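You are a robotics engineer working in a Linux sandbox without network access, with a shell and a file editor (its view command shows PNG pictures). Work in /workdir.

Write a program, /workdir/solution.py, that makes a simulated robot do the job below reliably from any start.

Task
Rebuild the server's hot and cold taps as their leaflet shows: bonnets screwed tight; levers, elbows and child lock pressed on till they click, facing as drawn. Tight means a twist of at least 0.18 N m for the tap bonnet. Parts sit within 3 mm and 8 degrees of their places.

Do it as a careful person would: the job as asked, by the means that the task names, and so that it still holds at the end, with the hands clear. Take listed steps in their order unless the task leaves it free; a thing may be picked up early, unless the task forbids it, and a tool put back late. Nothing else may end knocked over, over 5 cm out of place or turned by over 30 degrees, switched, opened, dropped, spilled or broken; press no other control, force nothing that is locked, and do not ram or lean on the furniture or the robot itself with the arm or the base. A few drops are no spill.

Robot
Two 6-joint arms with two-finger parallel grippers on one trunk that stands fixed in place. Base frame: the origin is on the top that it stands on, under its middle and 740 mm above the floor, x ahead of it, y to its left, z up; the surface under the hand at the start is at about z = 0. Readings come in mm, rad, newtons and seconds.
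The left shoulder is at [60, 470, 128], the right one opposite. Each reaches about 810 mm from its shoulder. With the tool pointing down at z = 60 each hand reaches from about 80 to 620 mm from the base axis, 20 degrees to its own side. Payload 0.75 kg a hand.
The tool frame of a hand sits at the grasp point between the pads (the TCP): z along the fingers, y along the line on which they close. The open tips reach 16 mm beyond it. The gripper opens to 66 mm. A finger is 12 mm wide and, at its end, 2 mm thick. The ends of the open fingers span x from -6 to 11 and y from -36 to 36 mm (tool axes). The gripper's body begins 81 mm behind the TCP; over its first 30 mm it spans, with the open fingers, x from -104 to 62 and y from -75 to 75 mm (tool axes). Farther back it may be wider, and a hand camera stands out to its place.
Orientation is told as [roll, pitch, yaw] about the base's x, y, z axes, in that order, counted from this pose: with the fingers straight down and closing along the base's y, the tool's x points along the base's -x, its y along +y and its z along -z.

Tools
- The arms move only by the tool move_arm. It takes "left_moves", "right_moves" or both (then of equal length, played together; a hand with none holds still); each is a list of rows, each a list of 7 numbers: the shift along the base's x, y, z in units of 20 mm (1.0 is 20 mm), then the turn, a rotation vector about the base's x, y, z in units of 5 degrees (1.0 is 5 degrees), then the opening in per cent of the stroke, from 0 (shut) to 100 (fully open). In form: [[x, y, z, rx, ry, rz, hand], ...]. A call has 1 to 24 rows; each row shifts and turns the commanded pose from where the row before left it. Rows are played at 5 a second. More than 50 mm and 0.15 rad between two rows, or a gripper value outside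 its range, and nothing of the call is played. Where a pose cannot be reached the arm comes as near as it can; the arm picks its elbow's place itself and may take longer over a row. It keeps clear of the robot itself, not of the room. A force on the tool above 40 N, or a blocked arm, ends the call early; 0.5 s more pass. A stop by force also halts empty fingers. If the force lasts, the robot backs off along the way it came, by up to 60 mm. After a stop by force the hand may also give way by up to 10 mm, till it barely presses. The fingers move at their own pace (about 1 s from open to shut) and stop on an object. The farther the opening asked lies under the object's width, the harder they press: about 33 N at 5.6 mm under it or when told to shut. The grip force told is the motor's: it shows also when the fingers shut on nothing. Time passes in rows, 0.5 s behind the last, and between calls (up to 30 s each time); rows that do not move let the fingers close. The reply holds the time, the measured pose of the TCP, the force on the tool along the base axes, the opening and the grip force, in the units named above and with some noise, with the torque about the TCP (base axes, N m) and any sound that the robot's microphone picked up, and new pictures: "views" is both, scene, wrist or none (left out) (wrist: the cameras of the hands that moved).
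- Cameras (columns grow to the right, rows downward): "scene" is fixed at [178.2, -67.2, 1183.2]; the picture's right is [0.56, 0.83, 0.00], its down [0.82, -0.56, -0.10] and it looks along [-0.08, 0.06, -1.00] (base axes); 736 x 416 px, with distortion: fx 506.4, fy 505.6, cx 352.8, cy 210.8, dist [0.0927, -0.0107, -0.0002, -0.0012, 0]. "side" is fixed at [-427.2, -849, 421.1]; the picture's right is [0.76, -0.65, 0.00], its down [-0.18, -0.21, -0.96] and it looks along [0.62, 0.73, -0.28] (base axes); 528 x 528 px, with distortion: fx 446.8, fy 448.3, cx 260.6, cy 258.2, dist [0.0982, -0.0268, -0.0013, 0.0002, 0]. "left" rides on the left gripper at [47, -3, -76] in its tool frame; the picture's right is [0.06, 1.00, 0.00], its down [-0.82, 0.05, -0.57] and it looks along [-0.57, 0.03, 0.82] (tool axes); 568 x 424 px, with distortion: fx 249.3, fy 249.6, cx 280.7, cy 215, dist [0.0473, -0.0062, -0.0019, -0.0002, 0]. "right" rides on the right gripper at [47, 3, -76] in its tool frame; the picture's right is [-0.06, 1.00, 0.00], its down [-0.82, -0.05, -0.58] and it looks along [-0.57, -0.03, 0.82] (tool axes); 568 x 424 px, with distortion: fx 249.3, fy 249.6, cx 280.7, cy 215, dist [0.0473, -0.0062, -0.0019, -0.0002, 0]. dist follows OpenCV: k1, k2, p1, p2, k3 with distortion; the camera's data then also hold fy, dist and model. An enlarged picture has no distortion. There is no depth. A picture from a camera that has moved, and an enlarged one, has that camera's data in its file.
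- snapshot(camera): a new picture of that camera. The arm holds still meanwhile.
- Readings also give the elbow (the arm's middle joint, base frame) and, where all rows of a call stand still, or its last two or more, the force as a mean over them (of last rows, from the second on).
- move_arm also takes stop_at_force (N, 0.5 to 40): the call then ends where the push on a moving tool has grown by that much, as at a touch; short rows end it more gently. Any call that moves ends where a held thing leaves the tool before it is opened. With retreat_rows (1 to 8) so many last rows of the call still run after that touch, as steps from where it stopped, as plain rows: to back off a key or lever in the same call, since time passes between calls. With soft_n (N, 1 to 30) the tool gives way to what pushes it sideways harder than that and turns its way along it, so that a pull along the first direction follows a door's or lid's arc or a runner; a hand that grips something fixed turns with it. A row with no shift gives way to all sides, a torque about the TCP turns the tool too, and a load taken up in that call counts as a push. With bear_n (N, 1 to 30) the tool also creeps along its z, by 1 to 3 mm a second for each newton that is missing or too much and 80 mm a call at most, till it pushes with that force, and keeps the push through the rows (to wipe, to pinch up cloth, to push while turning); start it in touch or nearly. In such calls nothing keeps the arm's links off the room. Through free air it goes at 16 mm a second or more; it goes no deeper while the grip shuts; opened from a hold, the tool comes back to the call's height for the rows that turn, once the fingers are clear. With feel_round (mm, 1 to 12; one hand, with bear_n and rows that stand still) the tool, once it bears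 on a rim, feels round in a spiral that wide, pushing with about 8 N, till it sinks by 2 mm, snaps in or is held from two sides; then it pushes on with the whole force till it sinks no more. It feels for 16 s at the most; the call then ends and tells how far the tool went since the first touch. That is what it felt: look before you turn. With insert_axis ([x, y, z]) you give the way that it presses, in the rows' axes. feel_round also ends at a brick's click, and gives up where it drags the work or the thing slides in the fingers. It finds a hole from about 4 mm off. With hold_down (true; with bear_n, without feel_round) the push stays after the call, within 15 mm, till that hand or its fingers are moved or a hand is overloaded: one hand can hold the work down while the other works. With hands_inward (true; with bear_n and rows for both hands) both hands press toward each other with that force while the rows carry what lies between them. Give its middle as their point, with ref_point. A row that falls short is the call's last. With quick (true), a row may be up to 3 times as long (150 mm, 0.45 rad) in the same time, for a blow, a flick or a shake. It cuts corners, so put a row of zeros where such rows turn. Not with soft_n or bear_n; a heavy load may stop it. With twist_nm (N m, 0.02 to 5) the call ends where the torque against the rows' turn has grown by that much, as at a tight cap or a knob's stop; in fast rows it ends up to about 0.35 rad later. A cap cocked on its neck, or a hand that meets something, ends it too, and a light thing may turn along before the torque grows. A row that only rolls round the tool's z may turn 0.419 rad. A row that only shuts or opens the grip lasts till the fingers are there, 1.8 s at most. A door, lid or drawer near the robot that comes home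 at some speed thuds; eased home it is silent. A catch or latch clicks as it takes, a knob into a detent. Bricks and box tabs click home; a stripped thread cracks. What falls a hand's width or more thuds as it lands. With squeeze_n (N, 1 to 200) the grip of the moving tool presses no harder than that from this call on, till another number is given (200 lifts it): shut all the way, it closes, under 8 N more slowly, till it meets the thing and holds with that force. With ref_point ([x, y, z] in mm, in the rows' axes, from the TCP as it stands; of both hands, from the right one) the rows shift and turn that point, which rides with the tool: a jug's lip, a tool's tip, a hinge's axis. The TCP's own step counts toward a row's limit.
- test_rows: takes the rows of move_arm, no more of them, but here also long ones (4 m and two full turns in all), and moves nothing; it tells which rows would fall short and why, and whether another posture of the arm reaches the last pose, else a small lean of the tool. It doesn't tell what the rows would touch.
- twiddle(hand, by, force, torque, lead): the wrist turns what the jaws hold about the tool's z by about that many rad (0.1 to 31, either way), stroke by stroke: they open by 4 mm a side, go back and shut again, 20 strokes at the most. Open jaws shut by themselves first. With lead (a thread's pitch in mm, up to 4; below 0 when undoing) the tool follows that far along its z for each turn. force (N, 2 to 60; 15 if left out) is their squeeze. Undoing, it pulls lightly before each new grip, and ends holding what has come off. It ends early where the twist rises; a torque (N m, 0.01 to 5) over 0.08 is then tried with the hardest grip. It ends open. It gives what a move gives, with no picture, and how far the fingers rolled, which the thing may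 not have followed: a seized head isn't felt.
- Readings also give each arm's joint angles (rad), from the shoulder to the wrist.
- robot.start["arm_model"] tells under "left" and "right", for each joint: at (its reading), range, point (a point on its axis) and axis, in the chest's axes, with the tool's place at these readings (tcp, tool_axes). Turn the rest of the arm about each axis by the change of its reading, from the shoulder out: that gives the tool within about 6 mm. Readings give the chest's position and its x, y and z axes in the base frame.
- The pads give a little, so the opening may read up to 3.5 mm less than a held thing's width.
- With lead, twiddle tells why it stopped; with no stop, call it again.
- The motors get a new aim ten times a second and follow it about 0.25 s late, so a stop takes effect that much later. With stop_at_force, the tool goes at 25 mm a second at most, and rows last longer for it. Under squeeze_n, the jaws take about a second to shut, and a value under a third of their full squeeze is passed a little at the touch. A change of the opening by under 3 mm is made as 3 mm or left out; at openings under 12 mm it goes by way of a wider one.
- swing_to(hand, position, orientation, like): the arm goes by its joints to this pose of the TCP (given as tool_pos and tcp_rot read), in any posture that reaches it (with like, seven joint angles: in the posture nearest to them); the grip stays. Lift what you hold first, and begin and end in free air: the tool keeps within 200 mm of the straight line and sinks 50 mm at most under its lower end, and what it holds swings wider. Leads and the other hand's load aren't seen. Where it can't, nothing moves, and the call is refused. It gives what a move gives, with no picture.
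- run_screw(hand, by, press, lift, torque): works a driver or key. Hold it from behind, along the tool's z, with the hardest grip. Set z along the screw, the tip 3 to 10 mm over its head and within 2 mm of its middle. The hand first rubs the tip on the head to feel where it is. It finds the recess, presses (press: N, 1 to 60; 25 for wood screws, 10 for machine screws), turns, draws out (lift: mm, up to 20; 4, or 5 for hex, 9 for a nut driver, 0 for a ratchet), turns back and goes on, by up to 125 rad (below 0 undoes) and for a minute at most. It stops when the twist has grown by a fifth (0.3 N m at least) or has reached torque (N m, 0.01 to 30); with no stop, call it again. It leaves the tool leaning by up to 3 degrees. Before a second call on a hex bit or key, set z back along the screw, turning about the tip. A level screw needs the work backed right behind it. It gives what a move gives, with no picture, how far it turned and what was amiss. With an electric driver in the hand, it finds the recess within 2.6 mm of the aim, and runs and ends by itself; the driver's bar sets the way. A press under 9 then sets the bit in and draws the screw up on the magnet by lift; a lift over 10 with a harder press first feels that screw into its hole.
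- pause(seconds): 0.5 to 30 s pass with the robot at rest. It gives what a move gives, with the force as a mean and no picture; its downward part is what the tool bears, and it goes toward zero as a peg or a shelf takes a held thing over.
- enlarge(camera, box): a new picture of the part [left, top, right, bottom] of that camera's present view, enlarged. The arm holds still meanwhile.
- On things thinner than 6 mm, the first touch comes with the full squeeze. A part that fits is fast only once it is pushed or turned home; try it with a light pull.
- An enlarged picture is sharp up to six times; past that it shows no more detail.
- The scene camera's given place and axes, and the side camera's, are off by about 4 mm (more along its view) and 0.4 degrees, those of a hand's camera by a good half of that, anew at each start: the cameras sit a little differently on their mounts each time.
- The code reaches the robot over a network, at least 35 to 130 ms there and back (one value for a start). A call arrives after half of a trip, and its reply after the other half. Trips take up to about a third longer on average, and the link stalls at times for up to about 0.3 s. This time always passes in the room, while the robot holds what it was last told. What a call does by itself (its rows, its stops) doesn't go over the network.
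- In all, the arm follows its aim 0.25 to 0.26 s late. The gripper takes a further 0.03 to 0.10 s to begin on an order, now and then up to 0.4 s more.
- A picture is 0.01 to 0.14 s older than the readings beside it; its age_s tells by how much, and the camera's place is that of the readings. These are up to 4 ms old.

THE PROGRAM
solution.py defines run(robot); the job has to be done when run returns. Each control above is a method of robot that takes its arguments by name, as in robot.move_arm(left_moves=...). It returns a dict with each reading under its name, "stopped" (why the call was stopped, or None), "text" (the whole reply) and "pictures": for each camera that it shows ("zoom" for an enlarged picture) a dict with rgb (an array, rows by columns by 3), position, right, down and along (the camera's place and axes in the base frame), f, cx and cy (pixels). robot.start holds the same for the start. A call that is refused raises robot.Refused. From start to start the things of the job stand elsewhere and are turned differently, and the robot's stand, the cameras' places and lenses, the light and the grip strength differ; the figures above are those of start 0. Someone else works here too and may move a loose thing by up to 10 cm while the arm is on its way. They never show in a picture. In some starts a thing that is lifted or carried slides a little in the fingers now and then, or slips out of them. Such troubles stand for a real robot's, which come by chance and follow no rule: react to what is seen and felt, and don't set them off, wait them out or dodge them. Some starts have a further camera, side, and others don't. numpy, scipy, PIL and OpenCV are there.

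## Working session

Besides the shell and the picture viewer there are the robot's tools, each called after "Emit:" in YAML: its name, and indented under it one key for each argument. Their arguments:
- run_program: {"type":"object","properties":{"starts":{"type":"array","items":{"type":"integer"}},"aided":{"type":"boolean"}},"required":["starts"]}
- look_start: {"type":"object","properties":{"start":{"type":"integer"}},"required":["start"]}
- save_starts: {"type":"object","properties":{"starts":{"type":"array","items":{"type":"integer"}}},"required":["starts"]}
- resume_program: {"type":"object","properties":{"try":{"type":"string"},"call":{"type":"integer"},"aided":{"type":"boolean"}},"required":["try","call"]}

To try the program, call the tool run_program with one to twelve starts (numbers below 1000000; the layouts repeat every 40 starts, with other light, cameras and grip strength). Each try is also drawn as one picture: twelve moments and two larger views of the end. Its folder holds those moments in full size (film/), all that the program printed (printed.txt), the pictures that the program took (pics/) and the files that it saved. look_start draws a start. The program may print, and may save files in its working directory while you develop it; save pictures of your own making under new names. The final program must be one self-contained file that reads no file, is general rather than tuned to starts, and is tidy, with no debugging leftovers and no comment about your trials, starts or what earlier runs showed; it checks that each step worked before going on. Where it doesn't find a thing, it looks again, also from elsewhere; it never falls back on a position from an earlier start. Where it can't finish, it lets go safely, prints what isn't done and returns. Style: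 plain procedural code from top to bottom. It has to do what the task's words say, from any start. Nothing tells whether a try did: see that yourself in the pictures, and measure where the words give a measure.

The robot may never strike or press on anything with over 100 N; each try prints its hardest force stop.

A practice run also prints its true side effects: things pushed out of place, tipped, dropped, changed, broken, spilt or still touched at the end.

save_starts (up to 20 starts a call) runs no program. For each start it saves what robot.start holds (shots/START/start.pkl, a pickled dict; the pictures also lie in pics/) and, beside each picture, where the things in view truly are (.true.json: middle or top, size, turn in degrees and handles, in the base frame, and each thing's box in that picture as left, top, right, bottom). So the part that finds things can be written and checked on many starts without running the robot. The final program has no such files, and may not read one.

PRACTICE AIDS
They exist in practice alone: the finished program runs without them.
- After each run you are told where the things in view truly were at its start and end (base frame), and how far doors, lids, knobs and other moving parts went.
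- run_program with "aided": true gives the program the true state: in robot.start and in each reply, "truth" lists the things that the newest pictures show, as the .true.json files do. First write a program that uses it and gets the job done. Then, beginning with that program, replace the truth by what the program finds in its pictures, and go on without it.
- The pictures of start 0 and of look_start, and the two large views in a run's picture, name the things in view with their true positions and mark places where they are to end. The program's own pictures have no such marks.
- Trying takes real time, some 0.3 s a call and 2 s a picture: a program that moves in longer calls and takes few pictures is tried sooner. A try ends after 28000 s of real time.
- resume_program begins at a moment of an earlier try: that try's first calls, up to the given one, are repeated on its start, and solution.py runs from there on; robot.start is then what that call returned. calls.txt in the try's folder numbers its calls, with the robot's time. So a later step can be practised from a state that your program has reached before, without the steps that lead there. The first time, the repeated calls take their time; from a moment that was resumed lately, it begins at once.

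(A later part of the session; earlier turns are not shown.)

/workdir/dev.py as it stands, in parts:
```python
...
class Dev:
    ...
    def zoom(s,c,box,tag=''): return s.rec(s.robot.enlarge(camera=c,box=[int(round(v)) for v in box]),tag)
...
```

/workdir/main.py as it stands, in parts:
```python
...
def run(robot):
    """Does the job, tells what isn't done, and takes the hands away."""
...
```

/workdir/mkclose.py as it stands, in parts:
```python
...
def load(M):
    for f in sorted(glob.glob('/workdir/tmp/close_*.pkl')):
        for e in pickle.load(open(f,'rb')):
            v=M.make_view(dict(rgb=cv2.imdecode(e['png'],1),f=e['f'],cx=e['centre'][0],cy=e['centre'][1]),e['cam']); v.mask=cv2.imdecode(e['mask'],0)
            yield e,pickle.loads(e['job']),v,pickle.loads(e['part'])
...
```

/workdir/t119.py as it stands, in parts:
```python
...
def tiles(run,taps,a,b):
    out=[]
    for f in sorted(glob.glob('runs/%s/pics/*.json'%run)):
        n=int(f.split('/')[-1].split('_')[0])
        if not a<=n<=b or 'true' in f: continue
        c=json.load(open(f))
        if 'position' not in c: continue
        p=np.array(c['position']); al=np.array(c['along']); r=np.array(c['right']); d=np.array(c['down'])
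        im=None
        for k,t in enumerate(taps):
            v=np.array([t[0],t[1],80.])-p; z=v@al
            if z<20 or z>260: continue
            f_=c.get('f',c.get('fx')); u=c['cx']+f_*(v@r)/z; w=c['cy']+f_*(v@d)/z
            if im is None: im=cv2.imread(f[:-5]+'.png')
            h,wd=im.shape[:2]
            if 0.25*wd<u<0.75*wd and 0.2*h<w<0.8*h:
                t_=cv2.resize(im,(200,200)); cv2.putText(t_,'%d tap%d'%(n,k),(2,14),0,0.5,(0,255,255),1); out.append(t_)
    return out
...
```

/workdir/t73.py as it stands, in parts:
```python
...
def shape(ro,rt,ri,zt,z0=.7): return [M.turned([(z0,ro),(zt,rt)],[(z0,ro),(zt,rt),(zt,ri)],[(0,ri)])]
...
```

View /workdir/tmp/a.png

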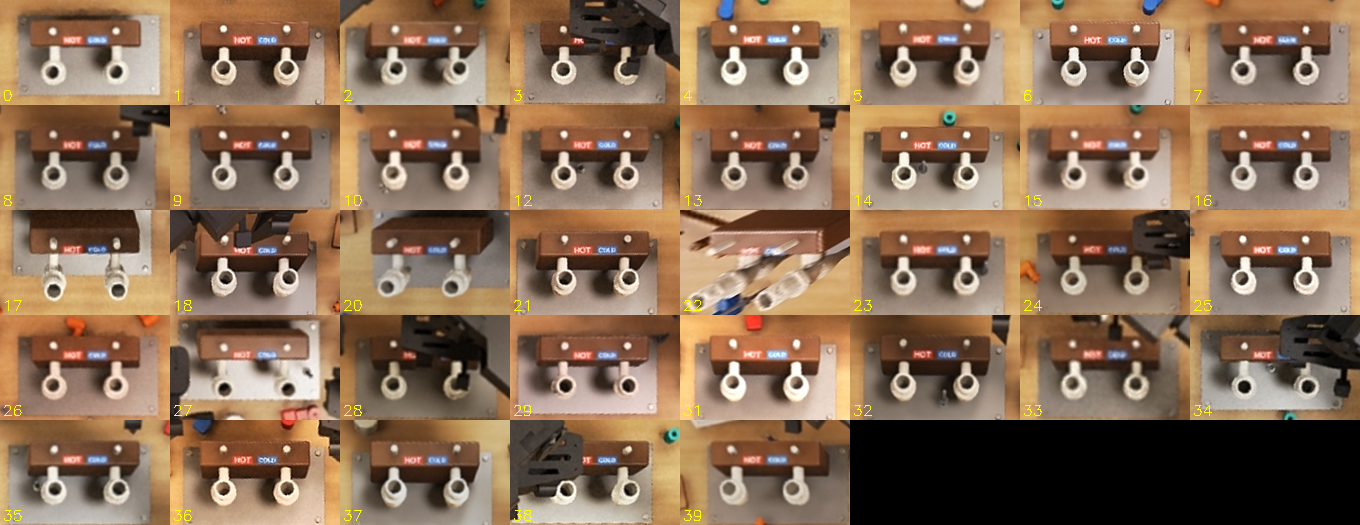

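Emit:
run_program:
  starts: [2105,2106,2107,2108,2109,2110,2111,2112,2113,2114,2115,2116]

```text
start 2105: the program ran to its end; ended at 1335 s after 896 calls; force stops 0; side effects: none; picture: runs/078_start2105/film.png
truly, at the start (base frame, mm): valve cup middle [74.0, 159.0, 10.0], turned -91.0 degrees; valve stem middle [388.0, 183.0, 26.0], turned -140.0 degrees; valve spring middle [169.0, 234.0, 8.0], turned 22.0 degrees; sealing ring middle [289.0, 359.0, 21.0], turned -96.0 degrees; valve cup middle [385.0, -372.0, 10.0], turned -46.0 degrees; valve stem middle [219.0, -231.0, 26.0], turned -17.0 degrees; valve spring middle [109.0, 103.0, 8.0], turned 138.0 degrees; sealing ring middle [387.0, -267.0, 21.0], turned -117.0 degrees; tap bonnet middle [440.0, 191.0, 12.0], turned -129.0 degrees; red tap lever middle [205.0, -82.0, 13.0], turned -15.0 degrees; inlet elbow middle [144.0, 154.0, 8.0], turned -66.0 degrees; tap bonnet middle [236.0, -279.0, 12.0], turned -98.0 degrees; blue tap lever middle [171.0, 358.0, 10.0], turned -6.0 degrees; inlet elbow middle [208.0, 132.0, 8.0], turned 104.0 degrees; child lock button middle [450.0, -55.0, 7.0], turned -3.0 degrees; tap parts block middle [409.0, -224.0, 10.0], turned -117.0 degrees
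truly, at the end (base frame, mm): valve cup middle [292.0, 88.0, 60.0], turned -59.0 degrees; valve stem middle [292.0, 88.0, 82.0], turned -147.0 degrees; valve spring middle [292.0, -7.0, 81.0], turned 9.0 degrees; sealing ring middle [293.0, 88.0, 69.0], turned -116.0 degrees; valve cup middle [292.0, -8.0, 60.0], turned -9.0 degrees; valve stem middle [291.0, -7.0, 82.0], turned -15.0 degrees; valve spring middle [292.0, 88.0, 81.0], turned 171.0 degrees; sealing ring middle [292.0, -8.0, 69.0], turned -75.0 degrees; tap bonnet middle [292.0, 88.0, 83.0], turned -160.0 degrees; red tap lever middle [272.0, 87.0, 108.0], turned -87.0 degrees; inlet elbow middle [364.0, 88.0, 78.0], turned -91.0 degrees; tap bonnet middle [292.0, -8.0, 83.0], turned -81.0 degrees; blue tap lever middle [271.0, -8.0, 104.0], turned -90.0 degrees; inlet elbow middle [364.0, -8.0, 78.0], turned -89.0 degrees; child lock button middle [292.0, 88.0, 121.0], turned 11.0 degrees; tap parts block middle [284.0, 311.0, 10.0], turned -96.0 degrees
Both taps are rebuilt.

start 2106: the program ran to its end; ended at 1913 s after 1165 calls; force stops 0; side effects: none; picture: runs/078_start2106/film.png
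truly, at the start (base frame, mm): valve cup middle [136.0, 140.0, 10.0], turned -111.0 degrees; valve stem middle [283.0, 366.0, 26.0], turned -32.0 degrees; valve spring middle [290.0, 86.0, 6.0], turned 85.0 degrees; sealing ring middle [473.0, 362.0, 21.0], turned -111.0 degrees; valve cup middle [205.0, 20.0, 10.0], turned 81.0 degrees; valve stem middle [312.0, 224.0, 26.0], turned 15.0 degrees; valve spring middle [300.0, -71.0, 8.0], turned 98.0 degrees; sealing ring middle [402.0, -237.0, 21.0], turned -99.0 degrees; tap bonnet middle [349.0, 281.0, 12.0], turned -38.0 degrees; red tap lever middle [272.0, -165.0, 13.0], turned 10.0 degrees; inlet elbow middle [444.0, 111.0, 10.0], turned -15.0 degrees; tap bonnet middle [76.0, -122.0, 12.0], turned 175.0 degrees; blue tap lever middle [231.0, 172.0, 10.0], turned 175.0 degrees; inlet elbow middle [470.0, -6.0, 8.0], turned 32.0 degrees; child lock button middle [459.0, -75.0, 7.0], turned -32.0 degrees; tap parts block middle [456.0, 318.0, 10.0], turned -111.0 degrees
truly, at the end (base frame, mm): valve cup middle [342.0, 138.0, 60.0], turned -78.0 degrees; valve stem middle [342.0, 42.0, 82.0], turned -57.0 degrees; valve spring middle [342.0, 138.0, 81.0], turned -6.0 degrees; sealing ring middle [342.0, 138.0, 69.0], turned -139.0 degrees; valve cup middle [342.0, 42.0, 60.0], turned 98.0 degrees; valve spring middle [342.0, 43.0, 81.0], turned 116.0 degrees; sealing ring middle [342.0, 42.0, 69.0], turned 7.0 degrees; tap bonnet middle [342.0, 138.0, 83.0], turned -74.0 degrees; red tap lever middle [322.0, 138.0, 108.0], turned -91.0 degrees; inlet elbow middle [414.0, 138.0, 78.0], turned -91.0 degrees; tap bonnet middle [342.0, 42.0, 83.0], turned -168.0 degrees; blue tap lever middle [322.0, 42.0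, 104.0], turned -89.0 degrees; inlet elbow middle [414.0, 42.0, 78.0], turned -91.0 degrees; child lock button middle [342.0, 138.0, 121.0], turned 26.0 degrees; tap parts block middle [456.0, 318.0, 10.0], turned -111.0 degrees
Both taps are rebuilt.

start 2107: the program ran to its end; ended at 1446 s after 928 calls; force stops 1, the hardest at 40 N; side effects: none; picture: runs/078_start2107/film.png
truly, at the start (base frame, mm): valve cup middle [440.0, 426.0, 10.0], turned 107.0 degrees; valve stem middle [450.0, 276.0, 26.0], turned 151.0 degrees; valve spring middle [429.0, 191.0, 8.0], turned -79.0 degrees; sealing ring middle [365.0, 323.0, 21.0], turned -90.0 degrees; valve cup middle [155.0, -103.0, 10.0], turned 28.0 degrees; valve stem middle [305.0, -50.0, 30.0], turned 90.0 degrees; valve spring middle [236.0, -392.0, 8.0], turned -175.0 degrees; sealing ring middle [317.0, -239.0, 21.0], turned -100.0 degrees; tap bonnet middle [216.0, 66.0, 12.0], turned -97.0 degrees; red tap lever middle [231.0, -44.0, 13.0], turned -168.0 degrees; inlet elbow middle [301.0, 291.0, 8.0], turned 154.0 degrees; tap bonnet middle [411.0, -250.0, 12.0], turned 55.0 degrees; blue tap lever middle [436.0, 82.0, 10.0], turned 77.0 degrees; inlet elbow middle [166.0, -11.0, 8.0], turned -143.0 degrees; child lock button middle [431.0, -153.0, 7.0], turned 147.0 degrees; tap parts block middle [365.0, 275.0, 10.0], turned -90.0 degrees
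truly, at the end (base frame, mm): valve cup middle [292.0, 89.0, 60.0], turned 44.0 degrees; valve stem middle [292.0, -7.0, 82.0], turned 123.0 degrees; valve spring middle [291.0, 89.0, 81.0], turned -121.0 degrees; sealing ring middle [293.0, 88.0, 69.0], turned -103.0 degrees; valve cup middle [292.0, -8.0, 60.0], turned 6.0 degrees; valve spring middle [292.0, -6.0, 81.0], turned -128.0 degrees; sealing ring middle [292.0, -8.0, 69.0], turned -69.0 degrees; tap bonnet middle [292.0, -8.0, 83.0], turned -111.0 degrees; red tap lever middle [272.0, 88.0, 108.0], turned -90.0 degrees; inlet elbow middle [364.0, 88.0, 78.0], turned -90.0 degrees; tap bonnet middle [292.0, 88.0, 83.0], turned 86.0 degrees; blue tap lever middle [271.0, -8.0, 104.0], turned -90.0 degrees; inlet elbow middle [364.0, -8.0, 78.0], turned -91.0 degrees; child lock button middle [292.0, 88.0, 121.0], turned 160.0 degrees; tap parts block middle [365.0, 275.0, 10.0], turned -90.0 degrees; tap parts block middle [325.0, -192.0, 10.0], turned -100.0 degrees
Both taps are rebuilt.

start 2108: the program ran to its end; ended at 1510 s after 969 calls; force stops 1, the hardest at 40 N; side effects: none; picture: runs/078_start2108/film.png
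truly, at the start (base frame, mm): valve cup middle [317.0, 205.0, 10.0], turned -70.0 degrees; valve stem middle [203.0, 165.0, 26.0], turned -93.0 degrees; valve spring middle [420.0, 322.0, 8.0], turned 113.0 degrees; sealing ring middle [389.0, 238.0, 21.0], turned -60.0 degrees; valve cup middle [195.0, -166.0, 10.0], turned 20.0 degrees; valve stem middle [472.0, -37.0, 26.0], turned 105.0 degrees; valve spring middle [154.0, -86.0, 8.0], turned 129.0 degrees; sealing ring middle [349.0, -343.0, 21.0], turned -109.0 degrees; tap bonnet middle [255.0, 196.0, 12.0], turned 59.0 degrees; red tap lever middle [213.0, -320.0, 13.0], turned 45.0 degrees; inlet elbow middle [171.0, -7.0, 8.0], turned 71.0 degrees; tap bonnet middle [122.0, -258.0, 12.0], turned -170.0 degrees; blue tap lever middle [263.0, -15.0, 10.0], turned -46.0 degrees; inlet elbow middle [498.0, -258.0, 8.0], turned 49.0 degrees; child lock button middle [302.0, -439.0, 7.0], turned 134.0 degrees; tap parts block middle [413.0, 197.0, 10.0], turned -60.0 degrees
truly, at the end (base frame, mm): valve cup middle [342.0, -11.0, 60.0], turned -82.0 degrees; valve stem middle [342.0, -12.0, 82.0], turned -94.0 degrees; valve spring middle [342.0, -11.0, 81.0], turned 69.0 degrees; sealing ring middle [342.0, -12.0, 69.0], turned -38.0 degrees; valve cup middle [342.0, -108.0, 60.0], turned 16.0 degrees; valve stem middle [342.0, -108.0, 82.0], turned 119.0 degrees; valve spring middle [343.0, -109.0, 81.0], turned 101.0 degrees; sealing ring middle [342.0, -109.0, 69.0], turned -58.0 degrees; tap bonnet middle [342.0, -12.0, 83.0], turned 59.0 degrees; red tap lever middle [322.0, -11.0, 108.0], turned -92.0 degrees; inlet elbow middle [414.0, -108.0, 78.0], turned -90.0 degrees; tap bonnet middle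 [342.0, -108.0, 83.0], turned 160.0 degrees; blue tap lever middle [321.0, -108.0, 104.0], turned -90.0 degrees; inlet elbow middle [414.0, -12.0, 78.0], turned -93.0 degrees; child lock button middle [342.0, -12.0, 121.0], turned 178.0 degrees; tap parts block middle [365.0, -299.0, 10.0], turned -109.0 degrees
Both taps are rebuilt.

start 2109: the program ran to its end; ended at 3127 s after 1657 calls; force stops 0; side effects: none; picture: runs/078_start2109/film.png
truly, at the start (base frame, mm): valve cup middle [297.0, 280.0, 10.0], turned -84.0 degrees; valve stem middle [277.0, -129.0, 26.0], turned -148.0 degrees; valve spring middle [358.0, 146.0, 8.0], turned 99.0 degrees; sealing ring middle [226.0, 289.0, 21.0], turned -93.0 degrees; valve cup middle [191.0, -406.0, 10.0], turned -167.0 degrees; valve stem middle [277.0, -172.0, 26.0], turned -105.0 degrees; valve spring middle [206.0, -171.0, 8.0], turned -81.0 degrees; sealing ring middle [264.0, -334.0, 21.0], turned -106.0 degrees; tap bonnet middle [337.0, -10.0, 12.0], turned 58.0 degrees; red tap lever middle [130.0, -265.0, 13.0], turned 120.0 degrees; inlet elbow middle [14.0, 250.0, 8.0], turned 124.0 degrees; tap bonnet middle [353.0, -105.0, 12.0], turned -102.0 degrees; blue tap lever middle [27.0, 96.0, 10.0], turned -173.0 degrees; inlet elbow middle [50.0, -66.0, 8.0], turned 176.0 degrees; child lock button middle [-89.0, -215.0, 7.0], turned -162.0 degrees; tap leaflet middle [502.0, -67.0, 133.0], turned -86.0 degrees
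truly, at the end (base frame, mm): valve cup middle [192.0, 38.0, 60.0], turned -127.0 degrees; valve stem middle [192.0, -58.0, 82.0], turned -163.0 degrees; valve spring middle [193.0, 38.0, 81.0], turned 83.0 degrees; sealing ring middle [192.0, 38.0, 69.0], turned -108.0 degrees; valve cup middle [192.0, -58.0, 60.0], turned -123.0 degrees; valve stem middle [192.0, 38.0, 82.0], turned -90.0 degrees; valve spring middle [193.0, -57.0, 81.0], turned -95.0 degrees; sealing ring middle [191.0, -58.0, 69.0], turned -75.0 degrees; tap bonnet middle [192.0, -58.0, 83.0], turned 59.0 degrees; red tap lever middle [171.0, 38.0, 108.0], turned -90.0 degrees; inlet elbow middle [264.0, 38.0, 78.0], turned -90.0 degrees; tap bonnet middle [192.0, 38.0, 83.0], turned -71.0 degrees; blue tap lever middle [171.0, -58.0, 104.0], turned -90.0 degrees; inlet elbow middle [264.0, -58.0, 78.0], turned -90.0 degrees; child lock button middle [192.0, 38.0, 121.0], turned 155.0 degrees; tap parts block middle [278.0, -288.0, 10.0], turned -106.0 degrees
Both taps are rebuilt.

start 2110: the program ran to its end; ended at 1536 s after 956 calls; force stops 0; side effects: none; picture: runs/078_start2110/film.png
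truly, at the start (base frame, mm): valve cup middle [366.0, 135.0, 10.0], turned -50.0 degrees; valve stem middle [96.0, 69.0, 26.0], turned 138.0 degrees; valve spring middle [215.0, 140.0, 8.0], turned 148.0 degrees; sealing ring middle [302.0, 297.0, 21.0], turned -74.0 degrees; valve cup middle [287.0, -237.0, 10.0], turned 84.0 degrees; valve stem middle [258.0, -288.0, 26.0], turned 74.0 degrees; valve spring middle [387.0, -89.0, 8.0], turned -12.0 degrees; sealing ring middle [398.0, -302.0, 21.0], turned -78.0 degrees; tap bonnet middle [165.0, 321.0, 12.0], turned 108.0 degrees; red tap lever middle [148.0, -133.0, 13.0], turned 98.0 degrees; inlet elbow middle [386.0, 68.0, 8.0], turned 88.0 degrees; tap bonnet middle [366.0, -9.0, 12.0], turned 132.0 degrees; blue tap lever middle [137.0, -35.0, 10.0], turned -157.0 degrees; inlet elbow middle [260.0, -173.0, 8.0], turned 46.0 degrees; child lock button middle [326.0, -373.0, 7.0], turned -27.0 degrees; tap parts block middle [315.0, 251.0, 10.0], turned -74.0 degrees
truly, at the end (base frame, mm): valve cup middle [242.0, 38.0, 60.0], turned -60.0 degrees; valve stem middle [242.0, 38.0, 82.0], turned -176.0 degrees; valve spring middle [241.0, 39.0, 81.0], turned 132.0 degrees; sealing ring middle [243.0, 38.0, 69.0], turned -103.0 degrees; valve cup middle [242.0, -58.0, 60.0], turned 101.0 degrees; valve stem middle [241.0, -58.0, 82.0], turned 85.0 degrees; valve spring middle [242.0, -58.0, 81.0], turned -2.0 degrees; sealing ring middle [242.0, -58.0, 69.0], turned -33.0 degrees; tap bonnet middle [242.0, 38.0, 83.0], turned 90.0 degrees; red tap lever middle [222.0, 37.0, 108.0], turned -88.0 degrees; inlet elbow middle [314.0, 38.0, 78.0], turned -89.0 degrees; tap bonnet middle [242.0, -58.0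, 83.0], turned 163.0 degrees; blue tap lever middle [221.0, -58.0, 104.0], turned -89.0 degrees; inlet elbow middle [314.0, -58.0, 78.0], turned -90.0 degrees; child lock button middle [242.0, 38.0, 121.0], turned 38.0 degrees; tap parts block middle [315.0, 250.0, 10.0], turned -74.0 degrees
Both taps are rebuilt.

start 2111: the program ran to its end; ended at 1434 s after 888 calls; force stops 1, the hardest at 40 N; side effects: none; picture: runs/078_start2111/film.png
truly, at the start (base frame, mm): valve cup middle [238.0, -54.0, 10.0], turned 171.0 degrees; valve stem middle [436.0, 2.0, 26.0], turned -47.0 degrees; valve spring middle [437.0, 225.0, 8.0], turned 43.0 degrees; sealing ring middle [365.0, 302.0, 21.0], turned -91.0 degrees; valve cup middle [461.0, 106.0, 10.0], turned -14.0 degrees; valve stem middle [147.0, 56.0, 26.0], turned -76.0 degrees; valve spring middle [264.0, -329.0, 8.0], turned -138.0 degrees; sealing ring middle [364.0, -269.0, 21.0], turned -83.0 degrees; tap bonnet middle [162.0, 253.0, 12.0], turned 132.0 degrees; red tap lever middle [437.0, 61.0, 13.0], turned -84.0 degrees; inlet elbow middle [213.0, 334.0, 8.0], turned -98.0 degrees; tap bonnet middle [446.0, -113.0, 12.0], turned -48.0 degrees; blue tap lever middle [177.0, -11.0, 10.0], turned 175.0 degrees; inlet elbow middle [255.0, -167.0, 8.0], turned 147.0 degrees; child lock button middle [147.0, -156.0, 7.0], turned 54.0 degrees; tap parts block middle [364.0, 254.0, 10.0], turned -91.0 degrees
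truly, at the end (base frame, mm): valve cup middle [292.0, -8.0, 60.0], turned 174.0 degrees; valve stem middle [291.0, -8.0, 82.0], turned -44.0 degrees; valve spring middle [292.0, 89.0, 81.0], turned 8.0 degrees; sealing ring middle [292.0, 89.0, 69.0], turned -120.0 degrees; valve cup middle [292.0, 88.0, 60.0], turned -18.0 degrees; valve spring middle [291.0, -8.0, 81.0], turned -62.0 degrees; sealing ring middle [292.0, -8.0, 69.0], turned -44.0 degrees; tap bonnet middle [292.0, 88.0, 83.0], turned 89.0 degrees; red tap lever middle [272.0, 88.0, 108.0], turned -90.0 degrees; inlet elbow middle [364.0, 88.0, 78.0], turned -90.0 degrees; tap bonnet middle [292.0, -8.0, 83.0], turned -87.0 degrees; blue tap lever middle [271.0, -8.0, 104.0], turned -89.0 degrees; inlet elbow middle [364.0, -8.0, 78.0], turned -89.0 degrees; child lock button middle [292.0, 88.0, 121.0], turned 68.0 degrees; tap parts block middle [364.0, 254.0, 10.0], turned -91.0 degrees; tap parts block middle [358.0, -222.0, 10.0], turned -83.0 degrees
Both taps are rebuilt.

start 2112: the program ran to its end; ended at 1549 s after 1009 calls; force stops 0; side effects: none; picture: runs/078_start2112/film.png
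truly, at the start (base frame, mm): valve cup middle [437.0, 230.0, 10.0], turned -59.0 degrees; valve stem middle [288.0, 25.0, 30.0], turned -41.0 degrees; valve spring middle [349.0, 192.0, 8.0], turned -78.0 degrees; sealing ring middle [374.0, 351.0, 21.0], turned -94.0 degrees; valve cup middle [447.0, 99.0, 10.0], turned -74.0 degrees; valve stem middle [478.0, -73.0, 26.0], turned 26.0 degrees; valve spring middle [347.0, -345.0, 8.0], turned -141.0 degrees; sealing ring middle [328.0, -275.0, 21.0], turned -80.0 degrees; tap bonnet middle [268.0, 388.0, 12.0], turned -115.0 degrees; red tap lever middle [288.0, -114.0, 13.0], turned -78.0 degrees; inlet elbow middle [115.0, 209.0, 8.0], turned -90.0 degrees; tap bonnet middle [446.0, -231.0, 12.0], turned 140.0 degrees; blue tap lever middle [135.0, 56.0, 10.0], turned 92.0 degrees; inlet elbow middle [460.0, 0.0, 8.0], turned 97.0 degrees; child lock button middle [189.0, 123.0, 7.0], turned -163.0 degrees; tap parts block middle [371.0, 303.0, 10.0], turned -94.0 degrees
truly, at the end (base frame, mm): valve cup middle [292.0, -8.0, 60.0], turned -88.0 degrees; valve stem middle [292.0, 88.0, 82.0], turned -23.0 degrees; sealing ring middle [292.0, 89.0, 69.0], turned -123.0 degrees; valve cup middle [292.0, 88.0, 60.0], turned -100.0 degrees; valve stem middle [292.0, -8.0, 82.0], turned 39.0 degrees; valve spring middle [292.0, -7.0, 81.0], turned -105.0 degrees; sealing ring middle [292.0, -8.0, 69.0], turned -32.0 degrees; tap bonnet middle [292.0, 88.0, 83.0], turned -160.0 degrees; red tap lever middle [272.0, 90.0, 108.0], turned -94.0 degrees; inlet elbow middle [364.0, -8.0, 78.0], turned -90.0 degrees; tap bonnet middle [292.0, -8.0, 83.0], turned 111.0 degrees; blue tap lever middle [271.0, -8.0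, 104.0], turned -89.0 degrees; inlet elbow middle [364.0, 88.0, 78.0], turned -89.0 degrees; child lock button middle [292.0, 88.0, 121.0], turned 174.0 degrees; tap parts block middle [371.0, 303.0, 10.0], turned -94.0 degrees; tap parts block middle [319.0, -228.0, 10.0], turned -80.0 degrees
Both taps are rebuilt.

start 2113: the program ran to its end; ended at 1544 s after 986 calls; force stops 0; side effects: none; picture: runs/078_start2113/film.png
truly, at the start (base frame, mm): valve cup middle [380.0, 318.0, 10.0], turned 172.0 degrees; valve stem middle [205.0, -87.0, 26.0], turned -54.0 degrees; valve spring middle [121.0, 244.0, 8.0], turned 113.0 degrees; sealing ring middle [374.0, 200.0, 21.0], turned -94.0 degrees; valve cup middle [100.0, -39.0, 10.0], turned 24.0 degrees; valve stem middle [248.0, -205.0, 26.0], turned 4.0 degrees; valve spring middle [431.0, -161.0, 8.0], turned 136.0 degrees; sealing ring middle [416.0, -335.0, 21.0], turned -65.0 degrees; tap bonnet middle [425.0, -43.0, 12.0], turned -126.0 degrees; red tap lever middle [95.0, -302.0, 13.0], turned 63.0 degrees; inlet elbow middle [235.0, 132.0, 8.0], turned 96.0 degrees; tap bonnet middle [175.0, 45.0, 12.0], turned -147.0 degrees; blue tap lever middle [212.0, 216.0, 10.0], turned -52.0 degrees; inlet elbow middle [187.0, -157.0, 8.0], turned 75.0 degrees; child lock button middle [244.0, -321.0, 7.0], turned -56.0 degrees; tap parts block middle [371.0, 152.0, 10.0], turned -94.0 degrees
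truly, at the end (base frame, mm): valve cup middle [291.0, -12.0, 60.0], turned 144.0 degrees; valve stem middle [291.0, -12.0, 82.0], turned -76.0 degrees; valve spring middle [290.0, -11.0, 81.0], turned 123.0 degrees; sealing ring middle [292.0, -12.0, 69.0], turned -109.0 degrees; valve cup middle [292.0, -109.0, 60.0], turned -23.0 degrees; valve stem middle [292.0, -109.0, 82.0], turned 5.0 degrees; valve spring middle [292.0, -108.0, 81.0], turned 152.0 degrees; sealing ring middle [292.0, -109.0, 69.0], turned -21.0 degrees; tap bonnet middle [292.0, -108.0, 83.0], turned -78.0 degrees; red tap lever middle [271.0, -12.0, 108.0], turned -89.0 degrees; inlet elbow middle [364.0, -12.0, 78.0], turned -90.0 degrees; tap bonnet middle [292.0, -12.0, 83.0], turned -166.0 degrees; blue tap lever middle [271.0, -108.0, 104.0], turned -90.0 degrees; inlet elbow middle [364.0, -108.0, 78.0], turned -92.0 degrees; child lock button middle [292.0, -12.0, 121.0], turned -40.0 degrees; tap parts block middle [396.0, -291.0, 10.0], turned -65.0 degrees
Both taps are rebuilt.

start 2114: the program ran to its end; ended at 1519 s after 1014 calls; force stops 0; side effects: none; picture: runs/078_start2114/film.png
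truly, at the start (base frame, mm): valve cup middle [170.0, 39.0, 10.0], turned 102.0 degrees; valve stem middle [125.0, -44.0, 26.0], turned 81.0 degrees; valve spring middle [323.0, -58.0, 12.0], turned -79.0 degrees; sealing ring middle [384.0, 187.0, 21.0], turned -64.0 degrees; valve cup middle [241.0, -88.0, 10.0], turned 119.0 degrees; valve stem middle [196.0, -477.0, 26.0], turned 148.0 degrees; valve spring middle [415.0, -45.0, 8.0], turned -34.0 degrees; sealing ring middle [329.0, -330.0, 21.0], turned -99.0 degrees; tap bonnet middle [209.0, 187.0, 12.0], turned -104.0 degrees; red tap lever middle [441.0, -165.0, 13.0], turned 56.0 degrees; inlet elbow middle [161.0, -90.0, 8.0], turned 147.0 degrees; tap bonnet middle [470.0, -47.0, 12.0], turned 78.0 degrees; blue tap lever middle [379.0, 271.0, 10.0], turned -99.0 degrees; inlet elbow middle [337.0, -458.0, 8.0], turned 103.0 degrees; child lock button middle [175.0, -266.0, 7.0], turned 155.0 degrees; tap parts block middle [405.0, 143.0, 10.0], turned -64.0 degrees
truly, at the end (base frame, mm): valve cup middle [292.0, -109.0, 60.0], turned 85.0 degrees; valve stem middle [292.0, -12.0, 82.0], turned 70.0 degrees; valve spring middle [292.0, -110.0, 81.0], turned -94.0 degrees; sealing ring middle [292.0, -13.0, 69.0], turned -59.0 degrees; valve cup middle [292.0, -12.0, 60.0], turned 99.0 degrees; valve stem middle [292.0, -109.0, 82.0], turned -156.0 degrees; valve spring middle [292.0, -13.0, 81.0], turned 9.0 degrees; sealing ring middle [292.0, -108.0, 69.0], turned -70.0 degrees; tap bonnet middle [292.0, -12.0, 83.0], turned 129.0 degrees; red tap lever middle [272.0, -11.0, 108.0], turned -92.0 degrees; inlet elbow middle [364.0, -108.0, 78.0], turned -88.0 degrees; tap bonnet middle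 [292.0, -108.0, 83.0], turned 39.0 degrees; blue tap lever middle [271.0, -108.0, 104.0], turned -92.0 degrees; inlet elbow middle [364.0, -12.0, 78.0], turned -90.0 degrees; child lock button middle [292.0, -12.0, 121.0], turned 156.0 degrees; tap parts block middle [336.0, -282.0, 10.0], turned -99.0 degrees
Both taps are rebuilt.

start 2115: the program ran to its end; ended at 1361 s after 883 calls; force stops 0; side effects: none; picture: runs/078_start2115/film.png
truly, at the start (base frame, mm): valve cup middle [444.0, 57.0, 10.0], turned -58.0 degrees; valve stem middle [464.0, 2.0, 26.0], turned -176.0 degrees; valve spring middle [315.0, 9.0, 12.0], turned 77.0 degrees; sealing ring middle [376.0, 206.0, 21.0], turned -101.0 degrees; valve cup middle [349.0, -427.0, 10.0], turned -164.0 degrees; valve stem middle [152.0, -250.0, 26.0], turned 168.0 degrees; valve spring middle [314.0, -238.0, 8.0], turned -174.0 degrees; sealing ring middle [257.0, -374.0, 21.0], turned -78.0 degrees; tap bonnet middle [225.0, 202.0, 12.0], turned 155.0 degrees; red tap lever middle [428.0, -218.0, 13.0], turned -109.0 degrees; inlet elbow middle [192.0, 28.0, 8.0], turned -27.0 degrees; tap bonnet middle [17.0, -315.0, 12.0], turned -122.0 degrees; blue tap lever middle [180.0, 328.0, 10.0], turned 14.0 degrees; inlet elbow middle [179.0, -90.0, 8.0], turned 150.0 degrees; child lock button middle [85.0, -315.0, 7.0], turned 156.0 degrees; tap parts block middle [366.0, 159.0, 10.0], turned -101.0 degrees
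truly, at the end (base frame, mm): valve cup middle [292.0, -12.0, 60.0], turned -80.0 degrees; valve stem middle [292.0, -11.0, 82.0], turned 167.0 degrees; valve spring middle [292.0, -11.0, 81.0], turned 125.0 degrees; sealing ring middle [292.0, -13.0, 69.0], turned -117.0 degrees; valve cup middle [292.0, -108.0, 60.0], turned -122.0 degrees; valve stem middle [292.0, -108.0, 82.0], turned 169.0 degrees; valve spring middle [291.0, -108.0, 81.0], turned -179.0 degrees; sealing ring middle [292.0, -108.0, 69.0], turned -47.0 degrees; tap bonnet middle [292.0, -12.0, 83.0], turned 116.0 degrees; red tap lever middle [272.0, -13.0, 108.0], turned -88.0 degrees; inlet elbow middle [364.0, -108.0, 78.0], turned -90.0 degrees; tap bonnet middle [292.0, -108.0, 83.0], turned -167.0 degrees; blue tap lever middle [271.0, -108.0, 104.0], turned -90.0 degrees; inlet elbow middle [364.0, -12.0, 78.0], turned -89.0 degrees; child lock button middle [292.0, -12.0, 121.0], turned 160.0 degrees; tap parts block middle [247.0, -327.0, 10.0], turned -78.0 degrees
Both taps are rebuilt.

start 2116: the program ran to its end; ended at 2026 s after 1133 calls; force stops 0; side effects: none; picture: runs/078_start2116/film.png
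truly, at the start (base frame, mm): valve cup middle [274.0, 206.0, 10.0], turned 77.0 degrees; valve stem middle [431.0, 317.0, 26.0], turned -19.0 degrees; valve spring middle [157.0, 365.0, 8.0], turned 152.0 degrees; sealing ring middle [353.0, 298.0, 21.0], turned -83.0 degrees; valve cup middle [448.0, 52.0, 10.0], turned 144.0 degrees; valve stem middle [418.0, -111.0, 26.0], turned 177.0 degrees; valve spring middle [189.0, -281.0, 8.0], turned 96.0 degrees; sealing ring middle [310.0, -259.0, 21.0], turned -89.0 degrees; tap bonnet middle [333.0, 384.0, 12.0], turned -69.0 degrees; red tap lever middle [442.0, -26.0, 13.0], turned 57.0 degrees; inlet elbow middle [45.0, 270.0, 8.0], turned 174.0 degrees; tap bonnet middle [219.0, 111.0, 12.0], turned 149.0 degrees; blue tap lever middle [436.0, 112.0, 10.0], turned -127.0 degrees; inlet elbow middle [60.0, -151.0, 8.0], turned 176.0 degrees; child lock button middle [313.0, -364.0, 7.0], turned 81.0 degrees; tap parts block middle [358.0, 251.0, 10.0], turned -83.0 degrees
truly, at the end (base frame, mm): valve cup middle [292.0, 88.0, 60.0], turned 53.0 degrees; valve stem middle [292.0, 88.0, 82.0], turned -70.0 degrees; valve spring middle [292.0, 88.0, 81.0], turned 146.0 degrees; sealing ring middle [292.0, 88.0, 69.0], turned -97.0 degrees; valve cup middle [291.0, -8.0, 60.0], turned 139.0 degrees; valve stem middle [292.0, -8.0, 82.0], turned -166.0 degrees; valve spring middle [291.0, -9.0, 81.0], turned 96.0 degrees; sealing ring middle [292.0, -8.0, 69.0], turned 46.0 degrees; tap bonnet middle [292.0, 88.0, 83.0], turned -172.0 degrees; red tap lever middle [272.0, 87.0, 108.0], turned -88.0 degrees; inlet elbow middle [364.0, 88.0, 78.0], turned -91.0 degrees; tap bonnet middle [292.0, -8.0, 83.0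], turned 119.0 degrees; blue tap lever middle [271.0, -8.0, 104.0], turned -90.0 degrees; inlet elbow middle [364.0, -8.0, 78.0], turned -88.0 degrees; child lock button middle [292.0, 88.0, 121.0], turned 113.0 degrees; tap parts block middle [358.0, 251.0, 10.0], turned -83.0 degrees
Both taps are rebuilt.
```

```bash
cd /workdir; cat > t121.py <<'E'
import sys,glob,json,cv2,numpy as np
# the picture of each tap after its ring and before its bonnet: the free close look with most black round the axis
def tiles(run,taps):
    out=[]
    for k,t in enumerate(taps):
        best=[]
        for f in sorted(glob.glob('runs/%s/pics/*.json'%run)):
            c=json.load(open(f)); n=int(f.split('/')[-1].split('_')[0])
            if 'position' not in c or 'zoom' not in f: continue
            p=np.array(c['position']); al=np.array(c['along']); r=np.array(c['right']); d=np.array(c['down'])
            v=np.array([t[0],t[1],78.])-p; z=v@al
            if z<120 or z>165: continue
            u=c['cx']+c['f']*(v@r)/z; w=c['cy']+c['f']*(v@d)/z
            im=cv2.imread(f[:-5]+'.png'); h,wd=im.shape[:2]
            if abs(u/wd-.5)<.12 and abs(w/h-.5)<.12 and im[-8:,wd//3:2*wd//3].mean()>45: best.append((n,im))
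        for n,im in best[:5]:
            h,wd=im.shape[:2]; im=im[h//6:-h//6,wd//2-h//3:wd//2+h//3]
            t_=cv2.resize(im,(140,140)); cv2.putText(t_,'%s %d t%d'%(run[-4:],n,k),(2,12),0,0.42,(0,255,255),1); out.append(t_)
        while len(out)%5: out.append(0*out[0])
    return out
rows=[np.hstack(tiles(r,[(x,y),(x,y-96)])) for r,x,y in [('078_start2106',342,138),('078_start2107',292,88),('078_start2111',292,88),('078_start2112',292,88)]]
cv2.imwrite('tmp/a.png',np.vstack(rows))
E
./py t121.py; for s in 2106 2109 2116; do echo $s $(grep -c enlarge runs/078_start$s/calls.txt) $(ls runs/078_start$s/pics | grep -c png); done
```

```text
2106 224 233
2109 391 399
2116 254 263
```

View /workdir/tmp/a.png

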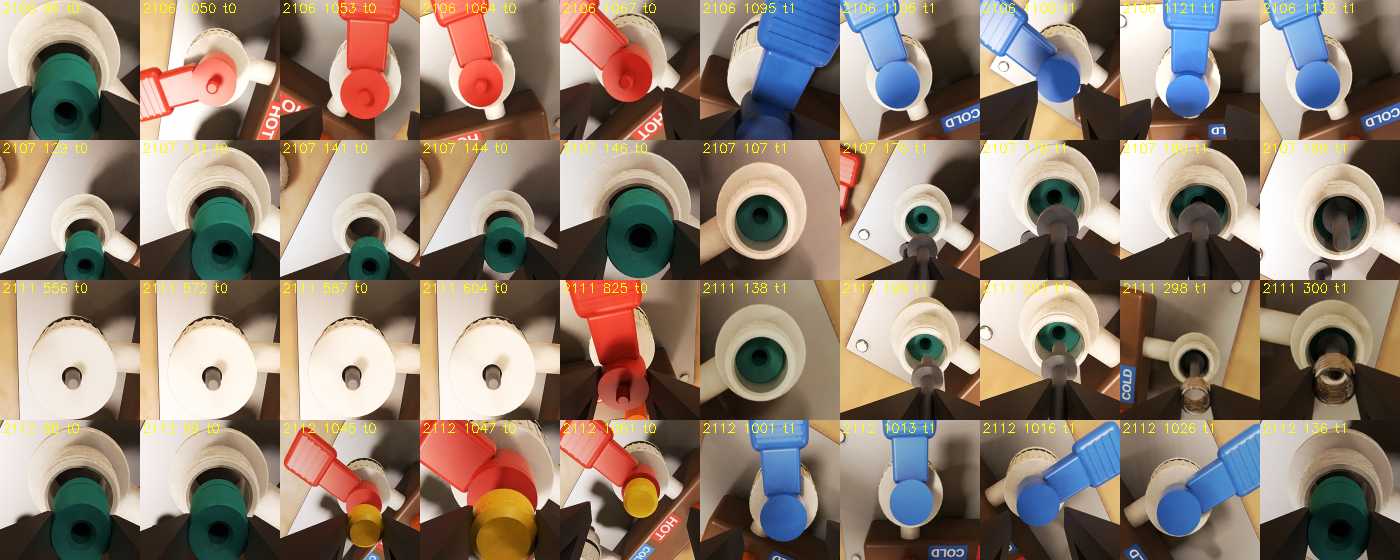

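```bash
cd /workdir && cat > t122.py <<'E'
import sys,glob,json,cv2,numpy as np
def tiles(run,t,a,b):
    out=[]
    for f in sorted(glob.glob('runs/%s/pics/*zoom.json'%run),key=lambda f:int(f.split('/')[-1].split('_')[0])):
        c=json.load(open(f)); n=int(f.split('/')[-1].split('_')[0])
        if not a<=n<=b: continue
        p=np.array(c['position']); al=np.array(c['along']); r=np.array(c['right']); d=np.array(c['down'])
        v=np.array([t[0],t[1],80.])-p; z=v@al
        if z<20 or z>200: continue
        u=c['cx']+c['f']*(v@r)/z; w=c['cy']+c['f']*(v@d)/z
        im=cv2.imread(f[:-5]+'.png'); h,wd=im.shape[:2]
        if abs(u/wd-.5)<.12 and abs(w/h-.5)<.12:
            im=im[h//6:-h//6,wd//2-h//3:wd//2+h//3]
            t_=cv2.resize(im,(140,140)); cv2.putText(t_,'%s %d'%(run[-4:],n),(2,12),0,0.42,(0,255,255),1); out.append(t_)
    out=out[:10]
    while len(out)<10: out.append(0*out[0])
    return np.hstack(out)
cv2.imwrite('tmp/a.png',np.vstack([tiles(*x) for x in [('078_start2106',(342,138),430,800),('078_start2107',(292,88),340,700),('078_start2112',(292,88),350,700)]]))
E
./py t122.py; cat > t123.py <<'E'
import sys,glob,cv2,numpy as np
run,a,b,step,out=sys.argv[1],int(sys.argv[2]),int(sys.argv[3]),int(sys.argv[4]),sys.argv[5]
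num=lambda f:int(f.split('/')[-1].split('_')[0])
fs=[f for f in sorted(glob.glob('runs/%s/pics/*.png'%run),key=num) if a<=num(f)<=b][::step]; tiles=[]
for f in fs:
    im=cv2.resize(cv2.imread(f),(140,105),interpolation=cv2.INTER_AREA); cv2.putText(im,str(num(f)),(2,12),0,0.42,(0,255,255),1); tiles.append(im)
while len(tiles)%10: tiles.append(0*tiles[0])
print(len(tiles))
cv2.imwrite(out,np.vstack([np.hstack(tiles[i:i+10]) for i in range(0,len(tiles),10)]))
E
./py t123.py 078_start2109 0 2000 4 tmp/b.png
```

```text
100
```

View /workdir/tmp/a.png

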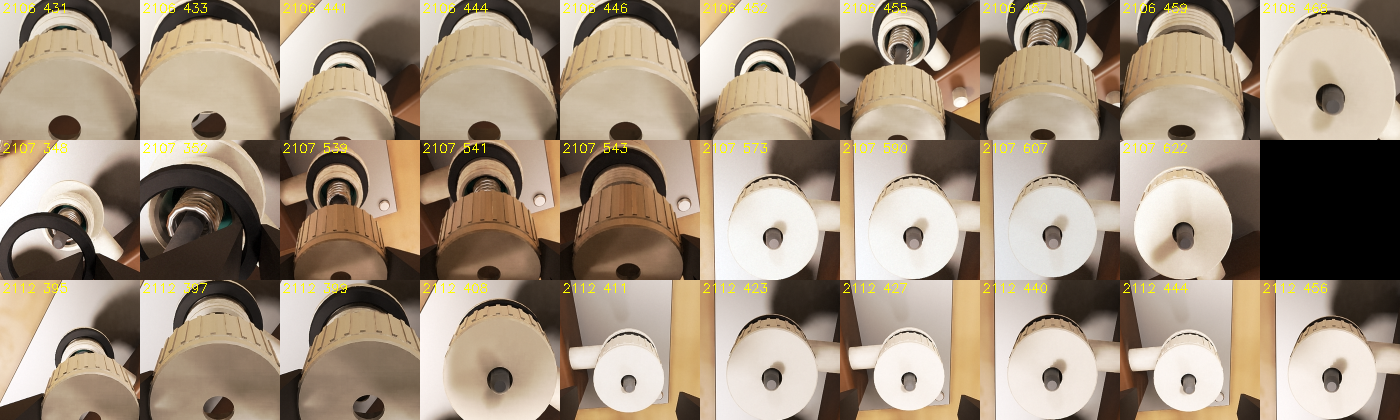

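View /workdir/tmp/b.png

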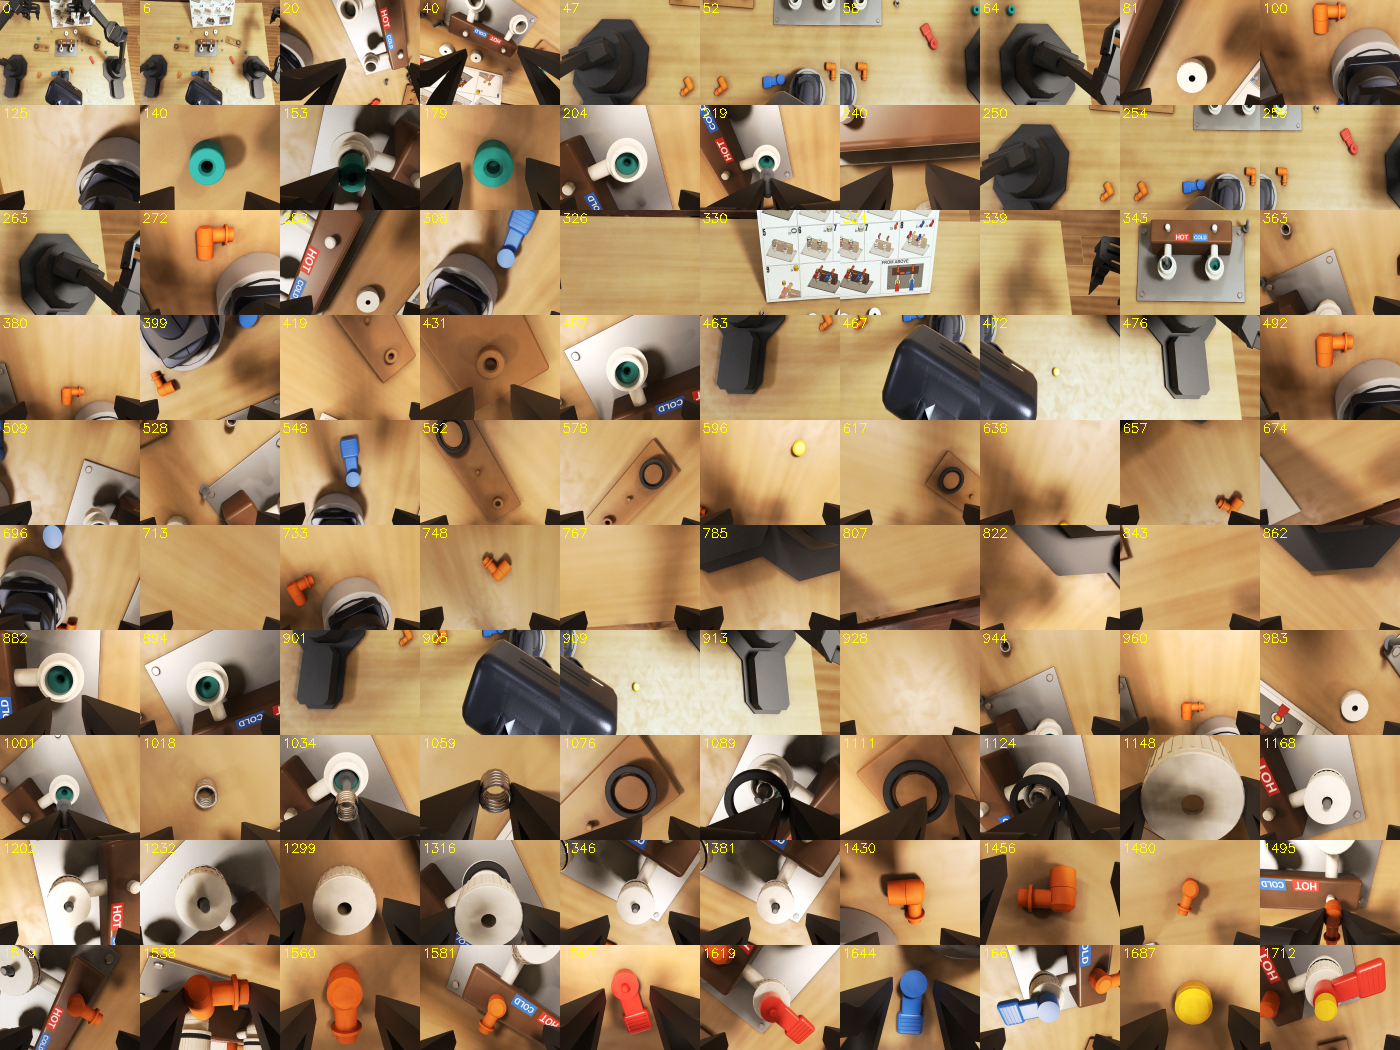

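```bash
cd /workdir && cat > t124.py <<'E'
import sys,glob,json,cv2,numpy as np
run=sys.argv[1]; P=np.array(eval(sys.argv[2]),float); a,b=int(sys.argv[3]),int(sys.argv[4]); R=float(sys.argv[5]); out=[]
for f in sorted(glob.glob('runs/%s/pics/*.json'%run),key=lambda f:int(f.split('/')[-1].split('_')[0])):
    c=json.load(open(f)); n=int(f.split('/')[-1].split('_')[0])
    if not a<=n<=b: continue
    p=np.array(c['position']); al=np.array(c['along']); r=np.array(c['right']); d=np.array(c['down'])
    v=P-p; z=v@al
    if z<20: continue
    u=c['cx']+c['f']*(v@r)/z; w=c['cy']+c['f']*(v@d)/z
    im=cv2.imread(f[:-5]+'.png'); h,wd=im.shape[:2]
    if 0<u<wd and 0<w<h:
        s=2*R*c['f']/z/175; M=np.array([[s,0,u-87*s],[0,s,w-87*s]])
        t=cv2.warpAffine(im,M,(175,175),flags=cv2.WARP_INVERSE_MAP|cv2.INTER_CUBIC); cv2.putText(t,'%d z%d'%(n,z),(2,12),0,0.42,(0,255,255),1); out.append(t)
while len(out)%8: out.append(0*out[0])
print(len(out)); cv2.imwrite(sys.argv[6],np.vstack([np.hstack(out[i:i+8]) for i in range(0,len(out),8)]))
E
./py t124.py 078_start2109 "(277,-129,26)" 0 1000 50 tmp/a.png; ./py t124.py 078_start2112 "(292,88,80)" 300 398 25 tmp/b.png
```

```text
40
8
```

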